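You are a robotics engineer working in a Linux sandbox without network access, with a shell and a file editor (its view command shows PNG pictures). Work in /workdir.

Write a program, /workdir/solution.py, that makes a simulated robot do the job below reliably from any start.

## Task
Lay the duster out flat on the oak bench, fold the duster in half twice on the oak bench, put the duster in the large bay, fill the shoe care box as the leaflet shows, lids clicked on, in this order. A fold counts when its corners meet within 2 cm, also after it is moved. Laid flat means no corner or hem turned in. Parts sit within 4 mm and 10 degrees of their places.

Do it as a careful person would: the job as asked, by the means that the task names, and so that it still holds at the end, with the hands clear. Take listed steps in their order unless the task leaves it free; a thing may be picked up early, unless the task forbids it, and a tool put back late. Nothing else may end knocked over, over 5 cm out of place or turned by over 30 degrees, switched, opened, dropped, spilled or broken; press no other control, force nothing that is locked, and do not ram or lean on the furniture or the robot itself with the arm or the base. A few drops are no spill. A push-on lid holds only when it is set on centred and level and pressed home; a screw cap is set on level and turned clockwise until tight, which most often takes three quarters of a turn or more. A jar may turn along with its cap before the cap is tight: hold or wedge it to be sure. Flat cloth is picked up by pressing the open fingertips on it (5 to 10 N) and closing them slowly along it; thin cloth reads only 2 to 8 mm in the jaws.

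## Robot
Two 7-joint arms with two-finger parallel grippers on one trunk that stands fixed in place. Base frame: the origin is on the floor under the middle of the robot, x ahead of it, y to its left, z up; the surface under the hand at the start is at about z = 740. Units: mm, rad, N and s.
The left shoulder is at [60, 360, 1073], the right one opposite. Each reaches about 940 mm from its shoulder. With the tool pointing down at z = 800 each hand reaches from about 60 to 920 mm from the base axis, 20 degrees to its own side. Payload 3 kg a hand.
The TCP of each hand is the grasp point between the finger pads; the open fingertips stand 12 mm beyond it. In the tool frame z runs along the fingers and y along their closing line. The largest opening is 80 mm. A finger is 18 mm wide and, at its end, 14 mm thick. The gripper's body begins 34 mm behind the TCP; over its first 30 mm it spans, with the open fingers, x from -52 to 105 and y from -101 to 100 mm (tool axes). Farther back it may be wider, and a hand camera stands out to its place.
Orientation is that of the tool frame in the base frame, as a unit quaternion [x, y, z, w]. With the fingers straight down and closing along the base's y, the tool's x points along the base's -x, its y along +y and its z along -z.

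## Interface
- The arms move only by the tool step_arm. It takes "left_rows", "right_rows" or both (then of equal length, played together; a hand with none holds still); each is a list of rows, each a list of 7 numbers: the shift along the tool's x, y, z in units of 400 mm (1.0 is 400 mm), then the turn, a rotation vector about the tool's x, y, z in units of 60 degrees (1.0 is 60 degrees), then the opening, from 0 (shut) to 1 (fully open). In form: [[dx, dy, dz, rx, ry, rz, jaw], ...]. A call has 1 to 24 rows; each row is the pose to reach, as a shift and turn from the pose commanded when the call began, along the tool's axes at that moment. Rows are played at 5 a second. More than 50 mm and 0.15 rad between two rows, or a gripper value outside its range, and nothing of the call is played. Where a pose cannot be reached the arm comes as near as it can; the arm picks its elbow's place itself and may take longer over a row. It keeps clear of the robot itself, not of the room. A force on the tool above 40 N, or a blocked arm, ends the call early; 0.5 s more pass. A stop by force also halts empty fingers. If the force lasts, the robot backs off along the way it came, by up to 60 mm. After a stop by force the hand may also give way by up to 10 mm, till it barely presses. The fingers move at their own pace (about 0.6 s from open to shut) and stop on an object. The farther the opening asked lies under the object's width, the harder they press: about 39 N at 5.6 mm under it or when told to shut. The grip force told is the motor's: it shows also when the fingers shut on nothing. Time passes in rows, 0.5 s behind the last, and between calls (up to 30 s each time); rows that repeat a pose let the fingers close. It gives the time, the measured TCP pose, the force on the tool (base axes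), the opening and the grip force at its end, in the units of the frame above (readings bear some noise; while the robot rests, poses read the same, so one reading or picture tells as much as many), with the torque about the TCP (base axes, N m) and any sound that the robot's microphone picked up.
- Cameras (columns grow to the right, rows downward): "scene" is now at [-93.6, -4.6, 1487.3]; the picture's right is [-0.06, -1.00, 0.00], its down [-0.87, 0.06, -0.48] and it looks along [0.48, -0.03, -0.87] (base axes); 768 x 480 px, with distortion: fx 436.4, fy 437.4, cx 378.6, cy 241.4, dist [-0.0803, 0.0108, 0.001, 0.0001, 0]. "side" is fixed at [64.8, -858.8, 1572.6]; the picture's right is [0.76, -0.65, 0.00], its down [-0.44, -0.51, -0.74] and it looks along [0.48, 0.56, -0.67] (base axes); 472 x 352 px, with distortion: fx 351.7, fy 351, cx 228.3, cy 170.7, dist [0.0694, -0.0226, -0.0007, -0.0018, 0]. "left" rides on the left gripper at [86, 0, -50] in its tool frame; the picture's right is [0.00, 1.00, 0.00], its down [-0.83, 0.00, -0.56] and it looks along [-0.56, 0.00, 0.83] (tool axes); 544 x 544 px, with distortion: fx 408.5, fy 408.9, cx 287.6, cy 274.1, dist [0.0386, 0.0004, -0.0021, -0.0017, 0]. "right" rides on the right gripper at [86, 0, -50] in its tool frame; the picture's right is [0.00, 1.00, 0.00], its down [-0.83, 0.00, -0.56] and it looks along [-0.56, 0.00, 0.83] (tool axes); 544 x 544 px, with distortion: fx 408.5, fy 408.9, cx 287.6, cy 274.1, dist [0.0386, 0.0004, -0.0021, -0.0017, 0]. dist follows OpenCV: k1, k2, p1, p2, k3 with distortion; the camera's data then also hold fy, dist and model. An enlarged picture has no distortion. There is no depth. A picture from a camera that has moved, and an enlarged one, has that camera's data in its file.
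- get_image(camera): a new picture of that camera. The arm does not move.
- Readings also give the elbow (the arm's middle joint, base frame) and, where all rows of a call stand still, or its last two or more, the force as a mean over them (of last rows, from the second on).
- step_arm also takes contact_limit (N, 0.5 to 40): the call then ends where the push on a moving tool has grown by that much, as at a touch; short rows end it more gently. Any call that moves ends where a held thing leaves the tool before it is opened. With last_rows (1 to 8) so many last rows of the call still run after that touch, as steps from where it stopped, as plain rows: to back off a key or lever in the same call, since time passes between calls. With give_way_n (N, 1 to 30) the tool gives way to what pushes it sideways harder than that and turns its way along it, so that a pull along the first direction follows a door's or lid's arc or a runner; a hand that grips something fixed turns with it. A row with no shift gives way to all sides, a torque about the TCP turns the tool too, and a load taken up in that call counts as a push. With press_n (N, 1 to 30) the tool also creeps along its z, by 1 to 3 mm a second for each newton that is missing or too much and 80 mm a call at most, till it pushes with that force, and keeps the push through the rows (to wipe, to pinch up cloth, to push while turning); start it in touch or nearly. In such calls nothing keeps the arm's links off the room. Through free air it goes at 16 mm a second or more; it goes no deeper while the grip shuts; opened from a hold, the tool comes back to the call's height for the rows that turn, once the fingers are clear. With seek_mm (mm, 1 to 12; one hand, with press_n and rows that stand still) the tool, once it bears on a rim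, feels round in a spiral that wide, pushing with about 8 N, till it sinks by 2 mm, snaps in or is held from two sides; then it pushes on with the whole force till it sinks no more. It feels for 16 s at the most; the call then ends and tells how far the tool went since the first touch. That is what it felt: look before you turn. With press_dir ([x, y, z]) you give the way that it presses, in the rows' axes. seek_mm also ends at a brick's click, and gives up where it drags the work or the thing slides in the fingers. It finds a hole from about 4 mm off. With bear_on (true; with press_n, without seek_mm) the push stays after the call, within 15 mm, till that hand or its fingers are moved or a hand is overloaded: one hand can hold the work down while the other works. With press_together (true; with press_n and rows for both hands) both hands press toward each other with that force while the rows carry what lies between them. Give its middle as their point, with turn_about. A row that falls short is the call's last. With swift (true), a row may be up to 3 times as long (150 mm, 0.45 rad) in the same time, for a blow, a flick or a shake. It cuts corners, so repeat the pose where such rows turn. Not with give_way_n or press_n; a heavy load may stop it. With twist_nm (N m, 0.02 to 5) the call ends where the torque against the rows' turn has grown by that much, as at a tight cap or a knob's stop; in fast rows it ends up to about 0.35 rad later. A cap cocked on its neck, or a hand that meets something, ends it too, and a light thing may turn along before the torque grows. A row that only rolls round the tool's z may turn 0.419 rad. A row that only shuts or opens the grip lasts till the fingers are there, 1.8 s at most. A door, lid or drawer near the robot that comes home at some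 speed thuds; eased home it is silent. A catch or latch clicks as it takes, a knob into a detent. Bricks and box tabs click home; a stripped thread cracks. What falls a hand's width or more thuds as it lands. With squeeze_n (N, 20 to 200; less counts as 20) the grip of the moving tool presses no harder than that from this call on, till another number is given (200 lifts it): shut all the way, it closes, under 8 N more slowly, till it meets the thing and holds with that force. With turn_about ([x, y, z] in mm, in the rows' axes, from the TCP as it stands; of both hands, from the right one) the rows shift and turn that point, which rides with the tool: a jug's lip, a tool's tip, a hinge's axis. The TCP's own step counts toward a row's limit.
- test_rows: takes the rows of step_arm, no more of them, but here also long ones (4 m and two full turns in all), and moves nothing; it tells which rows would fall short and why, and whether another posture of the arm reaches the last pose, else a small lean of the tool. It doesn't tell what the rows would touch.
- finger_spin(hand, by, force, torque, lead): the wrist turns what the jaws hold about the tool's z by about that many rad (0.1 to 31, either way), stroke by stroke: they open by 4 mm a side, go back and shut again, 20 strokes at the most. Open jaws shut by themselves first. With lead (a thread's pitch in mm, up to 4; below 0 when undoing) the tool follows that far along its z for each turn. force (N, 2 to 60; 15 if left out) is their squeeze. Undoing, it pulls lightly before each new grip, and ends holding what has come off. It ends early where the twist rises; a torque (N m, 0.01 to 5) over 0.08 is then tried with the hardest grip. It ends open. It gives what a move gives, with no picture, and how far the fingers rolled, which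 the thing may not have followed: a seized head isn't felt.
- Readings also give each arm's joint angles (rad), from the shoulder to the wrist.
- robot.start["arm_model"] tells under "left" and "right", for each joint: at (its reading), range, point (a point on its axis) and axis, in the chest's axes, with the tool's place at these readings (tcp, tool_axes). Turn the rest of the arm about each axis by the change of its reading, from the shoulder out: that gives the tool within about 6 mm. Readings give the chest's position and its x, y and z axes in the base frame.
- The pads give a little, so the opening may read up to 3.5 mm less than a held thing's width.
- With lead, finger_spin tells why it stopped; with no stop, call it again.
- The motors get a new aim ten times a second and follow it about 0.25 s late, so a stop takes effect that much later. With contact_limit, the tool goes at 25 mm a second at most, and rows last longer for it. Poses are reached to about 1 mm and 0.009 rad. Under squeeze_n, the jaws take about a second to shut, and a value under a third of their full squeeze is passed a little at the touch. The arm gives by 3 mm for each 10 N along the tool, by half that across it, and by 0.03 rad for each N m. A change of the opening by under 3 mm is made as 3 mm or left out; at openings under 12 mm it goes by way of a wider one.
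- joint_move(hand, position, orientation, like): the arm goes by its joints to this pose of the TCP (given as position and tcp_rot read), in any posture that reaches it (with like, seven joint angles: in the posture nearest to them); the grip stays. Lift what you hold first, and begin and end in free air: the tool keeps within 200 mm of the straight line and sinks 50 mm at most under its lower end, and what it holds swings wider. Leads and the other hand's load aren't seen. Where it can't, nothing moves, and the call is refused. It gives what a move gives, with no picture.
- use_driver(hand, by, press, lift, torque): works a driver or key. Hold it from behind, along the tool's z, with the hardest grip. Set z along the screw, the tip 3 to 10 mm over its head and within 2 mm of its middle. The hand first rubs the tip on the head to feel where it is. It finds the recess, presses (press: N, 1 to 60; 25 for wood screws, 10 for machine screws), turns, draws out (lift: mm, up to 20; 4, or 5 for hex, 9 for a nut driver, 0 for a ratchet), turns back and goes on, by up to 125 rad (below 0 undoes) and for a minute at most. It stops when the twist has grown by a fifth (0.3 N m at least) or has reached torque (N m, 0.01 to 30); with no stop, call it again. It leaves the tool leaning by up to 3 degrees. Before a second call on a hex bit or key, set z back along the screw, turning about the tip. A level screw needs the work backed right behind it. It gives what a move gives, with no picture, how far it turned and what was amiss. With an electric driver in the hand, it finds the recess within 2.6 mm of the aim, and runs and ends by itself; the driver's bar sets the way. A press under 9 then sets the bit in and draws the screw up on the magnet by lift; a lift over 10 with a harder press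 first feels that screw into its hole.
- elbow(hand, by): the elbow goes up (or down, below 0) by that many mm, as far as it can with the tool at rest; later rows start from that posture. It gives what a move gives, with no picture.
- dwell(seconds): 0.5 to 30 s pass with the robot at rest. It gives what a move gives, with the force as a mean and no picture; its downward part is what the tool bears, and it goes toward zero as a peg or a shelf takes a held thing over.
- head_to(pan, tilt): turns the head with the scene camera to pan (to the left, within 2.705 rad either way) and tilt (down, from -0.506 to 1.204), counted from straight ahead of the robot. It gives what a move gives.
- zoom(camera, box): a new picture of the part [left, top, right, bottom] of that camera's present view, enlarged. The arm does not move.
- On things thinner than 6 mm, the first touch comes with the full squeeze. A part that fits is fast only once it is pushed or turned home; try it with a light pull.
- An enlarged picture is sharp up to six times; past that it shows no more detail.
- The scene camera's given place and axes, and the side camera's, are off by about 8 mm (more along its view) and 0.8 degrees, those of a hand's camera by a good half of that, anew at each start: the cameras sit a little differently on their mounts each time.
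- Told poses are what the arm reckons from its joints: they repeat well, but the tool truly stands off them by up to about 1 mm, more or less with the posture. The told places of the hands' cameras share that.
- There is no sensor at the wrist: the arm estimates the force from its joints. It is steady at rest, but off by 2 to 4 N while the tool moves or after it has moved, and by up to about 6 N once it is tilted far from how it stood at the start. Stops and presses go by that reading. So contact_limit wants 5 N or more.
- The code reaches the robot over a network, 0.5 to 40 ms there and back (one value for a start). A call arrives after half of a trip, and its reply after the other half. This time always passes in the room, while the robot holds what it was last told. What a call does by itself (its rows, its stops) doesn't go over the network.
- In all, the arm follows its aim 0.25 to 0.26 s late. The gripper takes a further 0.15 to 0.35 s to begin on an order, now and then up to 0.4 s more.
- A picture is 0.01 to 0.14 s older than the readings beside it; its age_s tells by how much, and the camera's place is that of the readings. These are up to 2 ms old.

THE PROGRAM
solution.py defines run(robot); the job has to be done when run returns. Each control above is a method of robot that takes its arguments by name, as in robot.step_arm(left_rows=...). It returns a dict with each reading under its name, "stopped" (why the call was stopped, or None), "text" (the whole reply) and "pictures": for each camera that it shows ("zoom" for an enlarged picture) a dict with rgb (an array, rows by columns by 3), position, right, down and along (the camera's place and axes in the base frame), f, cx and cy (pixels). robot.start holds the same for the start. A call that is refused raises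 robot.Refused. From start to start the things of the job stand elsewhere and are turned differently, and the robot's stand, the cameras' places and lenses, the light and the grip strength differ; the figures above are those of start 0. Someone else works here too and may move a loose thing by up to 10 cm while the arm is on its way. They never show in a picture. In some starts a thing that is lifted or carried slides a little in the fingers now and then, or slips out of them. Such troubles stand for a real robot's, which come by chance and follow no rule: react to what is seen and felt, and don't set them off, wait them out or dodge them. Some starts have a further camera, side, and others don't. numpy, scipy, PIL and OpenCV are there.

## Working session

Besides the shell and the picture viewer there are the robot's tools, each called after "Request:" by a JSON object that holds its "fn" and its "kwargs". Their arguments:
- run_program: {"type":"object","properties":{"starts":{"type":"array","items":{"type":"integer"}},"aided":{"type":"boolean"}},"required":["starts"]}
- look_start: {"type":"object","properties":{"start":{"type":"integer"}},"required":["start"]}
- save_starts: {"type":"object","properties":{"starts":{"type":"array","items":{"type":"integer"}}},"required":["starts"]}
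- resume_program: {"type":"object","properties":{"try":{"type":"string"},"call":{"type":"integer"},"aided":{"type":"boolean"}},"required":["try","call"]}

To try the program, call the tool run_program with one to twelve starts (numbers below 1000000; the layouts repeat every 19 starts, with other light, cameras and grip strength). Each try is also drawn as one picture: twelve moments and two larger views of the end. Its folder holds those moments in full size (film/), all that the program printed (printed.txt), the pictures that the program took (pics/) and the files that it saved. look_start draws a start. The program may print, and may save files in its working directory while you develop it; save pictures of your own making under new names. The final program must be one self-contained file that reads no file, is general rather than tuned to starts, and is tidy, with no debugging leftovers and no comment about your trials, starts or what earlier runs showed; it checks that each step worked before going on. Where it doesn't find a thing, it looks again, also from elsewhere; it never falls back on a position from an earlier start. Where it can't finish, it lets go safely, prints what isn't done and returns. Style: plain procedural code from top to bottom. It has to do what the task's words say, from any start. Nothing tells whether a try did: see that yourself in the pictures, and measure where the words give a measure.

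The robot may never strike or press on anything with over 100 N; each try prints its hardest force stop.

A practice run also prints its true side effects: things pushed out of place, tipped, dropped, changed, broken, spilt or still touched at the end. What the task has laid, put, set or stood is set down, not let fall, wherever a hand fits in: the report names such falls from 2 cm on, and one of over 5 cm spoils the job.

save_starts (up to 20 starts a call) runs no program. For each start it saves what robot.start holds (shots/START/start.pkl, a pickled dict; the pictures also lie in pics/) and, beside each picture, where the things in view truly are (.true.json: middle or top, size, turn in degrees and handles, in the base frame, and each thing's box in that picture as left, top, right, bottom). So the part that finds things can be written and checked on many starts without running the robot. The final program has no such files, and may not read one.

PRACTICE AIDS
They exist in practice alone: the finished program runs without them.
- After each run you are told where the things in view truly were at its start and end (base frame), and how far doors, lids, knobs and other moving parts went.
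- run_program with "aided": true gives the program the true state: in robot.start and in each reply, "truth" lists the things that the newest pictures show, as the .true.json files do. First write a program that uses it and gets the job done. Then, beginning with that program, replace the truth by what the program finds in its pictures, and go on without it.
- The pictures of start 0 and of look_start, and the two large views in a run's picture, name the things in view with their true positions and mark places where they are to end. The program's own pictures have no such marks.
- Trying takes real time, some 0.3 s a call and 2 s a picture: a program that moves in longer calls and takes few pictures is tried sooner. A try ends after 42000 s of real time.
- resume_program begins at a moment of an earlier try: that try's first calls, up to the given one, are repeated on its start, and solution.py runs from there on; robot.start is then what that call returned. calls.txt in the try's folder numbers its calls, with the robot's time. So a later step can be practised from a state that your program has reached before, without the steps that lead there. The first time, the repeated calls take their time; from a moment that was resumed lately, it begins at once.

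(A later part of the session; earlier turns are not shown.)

```bash
cd /workdir && for r in 055 056 058 059; do for d in runs/${r}_start*; do echo -n "${d##*start} "; sed -n '/ M /,$p' $d/log.txt | grep -E " M |pinched ..right|SPREAD" | cut -d' ' -f2- | sed -E 's/pinched \[\[(right|left),\[[^]]*,([0-9.]*)\],([0-9.]*)\]\]/P z\2 o\3/; s/true-est.*//; s/ z7[45].*//; s/SPREAD /S/' | awk '/^S/ {if (!n++ || p) print; last=$0; next} {print} /^P/ {p=1}' | tr '\n' ' '; echo; done; done | cut -c1-230; grep -n "def fold_middle" -A42 runs/058_start285/solution.py | head -70
```

```text
247 M 0 7  S40/40[[-9,-17,-1],[-28,-28,-2],[-1,-14,-2]] P bay S40/40[[-26,-31,1],[-25,-31,-1],[-1,-16,-1]] bay S40/40[[-26,-31,1],[-25,-31,-1],[-1,-16,-1]] 
248 M 1 7  S14/14[[0,-4,-1],[-14,-4,-1],[-3,2,-1]] P z760.1 o4.1 bay S5/4[[0,-4,-1],[-1,-2,-3],[1,0,-2]] 
249 M 2 7  S10/9[[0,0,2],[-9,-1,-2],[-5,-2,-1]] P bay S5/1[[0,0,2],[-1,0,-3],[0,-1,-1]] bay S5/1[[0,0,2],[-1,0,-3],[0,-1,-1]] bay S5/1[[0,0,2],[-1,0,-3],[0,-1,-1]] 
250 M 0 9  S28/28[[1,-3,1],[-26,-11,-1],[-2,-6,-1]] P bay S23/23[[-19,-12,1],[-17,-15,-5],[1,-9,-3]] bay S23/23[[-19,-12,1],[-17,-15,-5],[1,-9,-3]] bay S23/23[[-19,-12,1],[-17,-15,-5],[1,-9,-3]] 
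251 M 1 9  S38/38[[5,-4,0],[-29,12,0],[7,7,0]] P z760.3 o2.1 bay S32/32[[-20,-18,1],[-14,-7,0],[4,3,0]] bay S32/32[[-20,-18,1],[-14,-7,0],[4,3,0]] bay S32/32[[-20,-18,1],[-14,-7,0],[4,3,0]] 
252 M 2 9  S17/17[[1,-2,1],[-16,-2,-2],[-8,-4,-1]] P z760.1 o4.3 bay S7/4[[0,-2,1],[-4,0,-4],[-3,-2,-1]] bay S7/4[[0,-2,1],[-4,0,-4],[-3,-2,-1]] bay S7/4[[0,-2,1],[-4,0,-4],[-3,-2,-1]] 
253 
254 M 1 7  S34/34[[7,-34,-4],[4,-31,-4],[8,-16,-3]] P z760.0 o1.9 S36/36[[4,-36,4],[2,-29,-3],[11,-15,-2]] P z760.5 o1.9 bay S37/35[[-4,-35,9],[1,-28,-3],[14,-13,1]] bay S37/35[[-4,-35,9],[1,-28,-3],[14,-13,1]] bay S37/35[[-4,-35,
256 
258 M 0 9  S23/23[[1,-3,1],[-22,-8,0],[-3,-1,0]] P z763.2 o3.9 S21/21[[-5,-6,3],[-19,-8,-1],[-2,-1,-1]] S21/21[[-5,-6,3],[-19,-8,-1],[-2,-1,-1]] P bay S22/22[[-19,-12,4],[-16,-9,-1],[-1,-3,-1]] bay S22/22[[-19,-12,4],[-16,-9,-1],[
259 M 1 9  S17/17[[1,-5,0],[-11,3,0],[4,12,0]] P z760.5 o4.1 S17/17[[0,-5,1],[-10,2,0],[3,12,0]] P bay S14/14[[1,-4,2],[3,4,0],[5,10,3]] bay S14/14[[1,-4,2],[3,4,0],[5,10,3]] bay S14/14[[1,-4,2],[3,4,0],[5,10,3]] 
262 M 2 9  S29/28[[1,-2,4],[-25,-12,-1],[-3,-2,-1]] P z760.6 o3.0 S22/22[[0,-3,4],[-20,-9,-2],[-1,-2,-2]] S23/23[[-1,-3,4],[-22,-8,-1],[-2,-1,-1]] P z762.4 o4.5 bay S14/14[[-10,-7,4],[-13,-3,-3],[1,-1,-1]] bay S14/14[[-10,-7,4],[-
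266 M 24 30  S33/33[[-6,-9,1],[-29,-16,0],[-27,-18,3]] P bay S38/38[[-30,-22,4],[-30,-18,0],[-30,-22,2]] bay S38/38[[-30,-22,4],[-30,-18,0],[-30,-22,2]] bay S38/38[[-30,-22,4],[-30,-18,0],[-30,-22,2]] 
267 M 13 18  S40/40[[1,-8,4],[-38,-3,0],[-7,-8,0]] P z760.2 o3.9 bay S9/9[[1,-6,2],[-4,-8,-3],[-3,-6,-1]] 
268 M 13 28  S30/30[[-2,-5,1],[-29,7,-1],[-4,-3,-1]] P bay S7/5[[-1,-5,0],[-4,-2,-5],[-1,-2,-1]] bay S7/5[[-1,-5,0],[-4,-2,-5],[-1,-2,-1]] bay S7/5[[-1,-5,0],[-4,-2,-5],[-1,-2,-1]] 
269 M 24 30  S31/31[[-5,-7,-1],[-31,2,-2],[-8,-11,-2]] P z760.8 o3.5 bay S12/10[[-2,-5,-1],[-6,-8,-6],[-5,-9,-2]] bay S12/10[[-2,-5,-1],[-6,-8,-6],[-5,-9,-2]] bay S12/10[[-2,-5,-1],[-6,-8,-6],[-5,-9,-2]] 
270 M 13 18  S41/41[[-8,-11,4],[-41,2,0],[-15,-11,0]] P z760.0 o3.5 bay S11/10[[-3,-7,0],[-5,-8,-5],[-4,-10,-2]] bay S11/10[[-3,-7,0],[-5,-8,-5],[-4,-10,-2]] bay S11/10[[-3,-7,0],[-5,-8,-5],[-4,-10,-2]] 
271 M 13 28  S29/29[[-4,-6,0],[-28,6,-3],[-5,-6,-2]] P z760.3 o3.4 bay S9/5[[-1,-4,-1],[-4,-3,-7],[-2,-4,-2]] 
272 M 24 30  S33/33[[-6,-16,-2],[-27,9,-2],[-9,-2,-2]] P z763.2 o3.7 bay S43/39[[-30,-24,18],[-2,-1,-5],[-2,0,-2]] 
273 M 13 18  S16/16[[-11,-12,2],[-10,-3,-3],[-6,-6,-2]] P bay S8/7[[-5,-5,2],[-2,-1,-3],[-2,-4,-2]] 
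275 M 13 28  S40/40[[-16,-14,2],[-40,-4,0],[-5,-10,0]] P z763.0 o3.5 bay S18/17[[-14,-10,-3],[-11,-7,-3],[-3,-7,-1]] 
277 M 24 30  S12/12[[-3,-8,3],[-10,-7,-2],[-4,-5,-2]] P bay S6/6[[-2,-6,0],[-2,-4,-3],[-2,-4,-1]] bay S6/6[[-2,-6,0],[-2,-4,-3],[-2,-4,-1]] bay S6/6[[-2,-6,0],[-2,-4,-3],[-2,-4,-1]] 
278 M 13 18  S15/15[[-9,-12,3],[-12,-8,-3],[-8,-10,-2]] P z760.0 o3.1 bay S13/13[[-6,-11,3],[-3,-6,-4],[-4,-8,-3]] bay S13/13[[-6,-11,3],[-3,-6,-4],[-4,-8,-3]] bay S13/13[[-6,-11,3],[-3,-6,-4],[-4,-8,-3]] 
281 M 13 28  S16/16[[0,-6,0],[-15,-5,-1],[-3,-8,-1]] P bay S16/16[[-12,-10,-1],[-13,-9,-4],[-1,-9,-1]] bay S16/16[[-12,-10,-1],[-13,-9,-4],[-1,-9,-1]] bay S16/16[[-12,-10,-1],[-13,-9,-4],[-1,-9,-1]] 
285 M 0  S21/21[[-6,-11,1],[-9,-18,-2],[-10,-17,0]] P z760.5 o3.6 S20/20[[-5,-12,0],[-7,-19,-2],[-8,-18,0]] S20/20[[-6,-11,0],[-9,-18,-2],[-9,-17,0]] P z762.9 o2.9 bay S16/16[[-3,-11,-1],[-3,-15,-3],[-5,-15,-1]] bay S16/16[[-3,-11
286 M 20  S15/15[[-9,-12,-1],[-8,-10,-4],[-3,-8,-2]] P z760.3 o0.00 P P S41/40[[-35,-21,-6],[-6,-12,-6],[-1,-10,-3]] S42/41[[-35,-23,-6],[-6,-11,-6],[-1,-9,-3]] P P P bay S49/48[[-38,-30,-6],[-5,-16,-6],[0,-13,-2]] 
287 M 0  S21/21[[-2,-8,0],[-12,-13,-2],[-14,-16,-1]] P z760.1 o3.3 S18/18[[-3,-8,0],[-9,-12,-2],[-9,-15,0]] S18/18[[-2,-9,1],[-9,-14,-2],[-11,-14,0]] P z763.8 o2.6 P bay S14/14[[-1,-6,-1],[-3,-11,-5],[-6,-12,-2]] bay S14/14[[-1,-6
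288 M 20  S25/25[[-20,-15,-3],[-8,-5,-3],[-4,-6,-2]] P P P S25/25[[-20,-15,-3],[-8,-5,-3],[-4,-6,-2]] S25/25[[-20,-16,-3],[-8,-4,-3],[-5,-6,-2]] P P P S25/25[[-20,-16,-3],[-8,-4,-3],[-5,-6,-2]] P P P S25/25[[-20,-16,-3],[-8,-4,-3]
289 M 0  S40/40[[-11,-21,2],[-26,-30,0],[-19,-29,1]] P z761.9 o3.1 S37/37[[-12,-24,3],[-13,-35,-1],[-7,-33,1]] S37/37[[-12,-24,3],[-13,-35,-1],[-7,-33,1]] P z760.0 o2.0 P P bay S52/52[[-35,-39,-1],[-1,-38,-4],[0,-37,-1]] bay S52/5
290 M 20  S21/9[[3,-1,1],[5,7,3],[7,4,19]] P P P S21/7[[3,-1,1],[4,6,3],[1,5,20]] S21/8[[4,0,1],[5,6,3],[3,6,20]] P z760.2 o2.0 P P bay S20/9[[1,-2,1],[0,5,5],[-3,5,19]] bay S20/9[[1,-2,1],[0,5,5],[-3,5,19]] bay S20/9[[1,-2,1],[0,
291 M 0  S19/18[[-1,-6,0],[-13,-13,-3],[-3,-9,-1]] P z761.6 o3.2 S19/18[[-1,-6,0],[-13,-13,-3],[-3,-9,-1]] S18/18[[-1,-7,0],[-13,-13,-3],[-2,-9,-1]] P z761.3 o3.2 bay S11/10[[0,-6,-1],[-3,-10,-4],[-2,-9,-2]] 
292 M 20  S17/16[[-6,-9,3],[-7,8,-1],[-5,4,0]] P P P S16/15[[-14,-5,4],[-4,2,-3],[-1,-1,-2]] S17/16[[-15,-7,4],[-4,2,-3],[-1,0,-2]] P P P S17/16[[-14,-8,3],[-4,2,-3],[-1,-1,-2]] P z760.1 o0.00 P P S16/16[[-13,-8,3],[-4,2,-3],[0,-1
294 M 0  S28/28[[-9,-2,2],[-7,26,0],[-5,14,1]] P z760.5 o3.1 S49/49[[-26,-17,0],[1,24,0],[2,12,2]] S48/48[[-25,-17,0],[1,24,0],[2,11,2]] S48/48[[-25,-17,0],[1,24,0],[2,11,2]] 
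296 M 20  S23/22[[-13,-18,4],[-11,-13,-2],[-4,-9,-2]] P z760.0 o0.00 P P S23/22[[-13,-18,4],[-11,-13,-2],[-4,-9,-2]] S22/21[[-13,-16,5],[-11,-13,-2],[-3,-10,-2]] S21/21[[-13,-16,4],[-11,-12,-2],[-4,-8,-2]] P P P S21/21[[-13,-16,4]
297 M 0  
300 M 20  S23/23[[-14,-8,0],[-22,5,0],[-22,4,2]] P P P S30/30[[-26,-13,0],[-23,4,0],[-22,3,2]] S28/28[[-25,-13,0],[-22,3,0],[-21,3,2]] P P P bay S35/35[[-30,-18,0],[-22,-1,0],[-23,-1,1]] bay S35/35[[-30,-18,0],[-22,-1,0],[-23,-1,1
304 M 0  S30/30[[-1,-5,1],[-21,-21,-2],[-2,-18,-2]] P P P bay S26/26[[-12,-12,3],[-15,-21,-2],[-1,-18,-2]] bay S26/26[[-12,-12,3],[-15,-21,-2],[-1,-18,-2]] bay S26/26[[-12,-12,3],[-15,-21,-2],[-1,-18,-2]] 
305 M 1  S12/11[[0,-2,1],[-6,-9,-4],[-5,-9,-2]] P z763.6 o2.8 bay S7/6[[0,-1,2],[-2,-4,-3],[-3,-6,-2]] 
306 M 2  S34/34[[-6,-10,4],[-21,-27,-1],[-4,-25,-1]] P z760.3 o2.0 P P bay S30/30[[-14,-15,3],[-17,-25,-1],[-1,-24,-1]] bay S30/30[[-14,-15,3],[-17,-25,-1],[-1,-24,-1]] bay S30/30[[-14,-15,3],[-17,-25,-1],[-1,-24,-1]] 
307 M 0  S15/15[[-11,-10,4],[-9,-5,-2],[-3,-3,-1]] P z760.2 o0.00 P P S18/18[[-15,-9,2],[-9,-5,-2],[-3,-2,-1]] 
308 M 1  S28/28[[-14,-13,0],[-23,-17,-1],[-5,-8,-1]] P P P bay S26/25[[-20,-16,2],[-17,-14,-2],[-3,-7,-2]] bay S26/25[[-20,-16,2],[-17,-14,-2],[-3,-7,-2]] bay S26/25[[-20,-16,2],[-17,-14,-2],[-3,-7,-2]] 
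309 M 2  S24/24[[-12,-17,1],[-19,-15,-1],[-5,-7,-1]] P P P bay S29/29[[-19,-22,0],[-17,-14,-2],[-3,-7,-2]] bay S29/29[[-19,-22,0],[-17,-14,-2],[-3,-7,-2]] bay S29/29[[-19,-22,0],[-17,-14,-2],[-3,-7,-2]] 
310 M 0  S28/28[[-6,-18,-2],[-20,-20,-2],[-1,-7,-2]] P P P bay S32/31[[-20,-24,-3],[-15,-18,-3],[0,-7,-3]] bay S32/31[[-20,-24,-3],[-15,-18,-3],[0,-7,-3]] bay S32/31[[-20,-24,-3],[-15,-18,-3],[0,-7,-3]] 
311 M 1  
313 M 2  S20/20[[-5,-9,3],[-16,-12,-1],[-2,-4,-1]] P z761.7 o2.9 bay S9/8[[-3,-7,-1],[-5,-6,-3],[-1,-4,-2]] 
315 M 0  S9/9[[-3,-3,4],[-8,-4,-2],[-4,-7,-1]] P z762.8 o3.1 bay S6/6[[-2,-2,2],[-5,-2,-3],[-3,-5,-2]] 
316 M 1  S36/35[[-12,-17,0],[-11,-34,-4],[-3,-32,-2]] P z764.7 o2.9 bay S30/30[[-10,-18,0],[9,-27,-4],[13,-27,-1]] bay S30/30[[-10,-18,0],[9,-27,-4],[13,-27,-1]] bay S30/30[[-10,-18,0],[9,-27,-4],[13,-27,-1]] 
319 M 2  S12/11[[-7,-9,5],[-9,-5,-2],[-1,-1,-1]] P z764.1 o2.8 bay S5/4[[-1,-4,1],[-4,-2,-3],[0,-1,-2]] bay S5/4[[-1,-4,1],[-4,-2,-3],[0,-1,-2]] bay S5/4[[-1,-4,1],[-4,-2,-3],[0,-1,-2]] 
1075:def fold_middle(strip):
1076-    """Lifts the strip by its middle, so that its halves hang together, and draws them over the bench's edge onto it."""
1077-    trail = (0, 20)[variant() % 2]
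1078-    note('M', trail, 'true-est', (np.mean(true_things('duster')[0]['own_corners'], 0) - strip.middle)[0])
1079-    way, width = strip.yaw, strip.sides[1::2].mean()
1080-    middle = strip.middle + (width / 2 - 72) * unit(way - 90)
1081-    touch_down({hand: (middle + 52.5 * unit(way + 90 * SIDE[hand]), facing(way - 90 * SIDE[hand], 10)) for hand in HANDS}, 80, 21)
1082-    stay(HANDS, 6, press_n=7)
1083-    play({hand: [(position(hand), now.turn[hand], jaw) for jaw in (80, 24)] for hand in HANDS}, press_n=7, squeeze_n=60)
1084-    go({hand: [(at(position(hand), BENCH + 30), None, max(24, opening(hand)))] for hand in HANDS})
1085-    stay(HANDS, 2, 0, squeeze_n=60)
1086-    note_hand('right', 'closed2')
1087-    if not pinched(HANDS):
1088-        raise Stuck("the duster's middle could not be picked up")
1089-    half = apart(position('left'), position('right')) / 2
1090-    x, y, _ = (position('left') + position('right')) / 2
1091-
1092-    def held_at(x, z, way=0.0, least=0):
1093-        return {hand: (p, drawn_back(p, facing(way - 90 * SIDE[hand], 10), least), None)
1094-                for hand in HANDS for p in [at([x, y, 0] + half * unit(way + 90 * SIDE[hand]), BENCH + z)]}
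1095-
1096-    carry(together(held_at(x, 90, way), held_at(x, 175, way), held_at(now.edge - 35, 175, 0, trail)), 25)
1097-    note_hand('right', 'hang'); note([opening(hand) for hand in HANDS])
1098-    way = ((-35, 95), (0, 78), (60, 65), (125, 45), (160, 28))
1099-    carry(together(*(held_at(now.edge + x, z, 0, trail) for x, z in way)), 18)
1100-    note_hand('right', 'landed2')
1101-    let_fall(HANDS, 36)
1102-    go({hand: [(position(hand) + [0, 30 * SIDE[hand], 40], None, 80)] for hand in HANDS})
1103-    park(*HANDS)
1104-    now.duster = np.array([now.edge + 110, y, BENCH])
1105-    return packet_seen(180)
1106-
1107-
1108-def packet_seen(yaw):
1109-    packet = folded_as(DUSTER / 2, DUSTER / 2 + 2, 8, yaw)
1110-    if packet is None:
1111-        raise Stuck('the duster does not lie folded in four')
1112-    return packet
1113-
1114-
1115-def beside_bay(packet, distance):
1116-    """Slides the folded duster to a distance from the bay's middle, its fold toward it; gives its outline there."""
1117-    for _ in range(4):
```

```bash
cd /workdir; ls; wc -l src/*.py; cat dev/y1.py
```

```text
__pycache__
dev
pics
runs
shots
solution.py
src
start0
tmp
  201 src/a_core.py
  143 src/b_see.py
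  342 src/c_find.py
  145 src/d_outline.py
  320 src/d_work.py
  263 src/e_parts.py
   51 src/f_run.py
 1465 total
STARTS = [361, 362, 363, 364, 365, 366, 367, 368, 370, 372, 373, 376]
def main(robot):
    try:
        _begin(robot); get_bearings()
        stow_duster(fold_twice(spread_duster()))
    except Stuck as e: note('PRINT Stopped', e)
```

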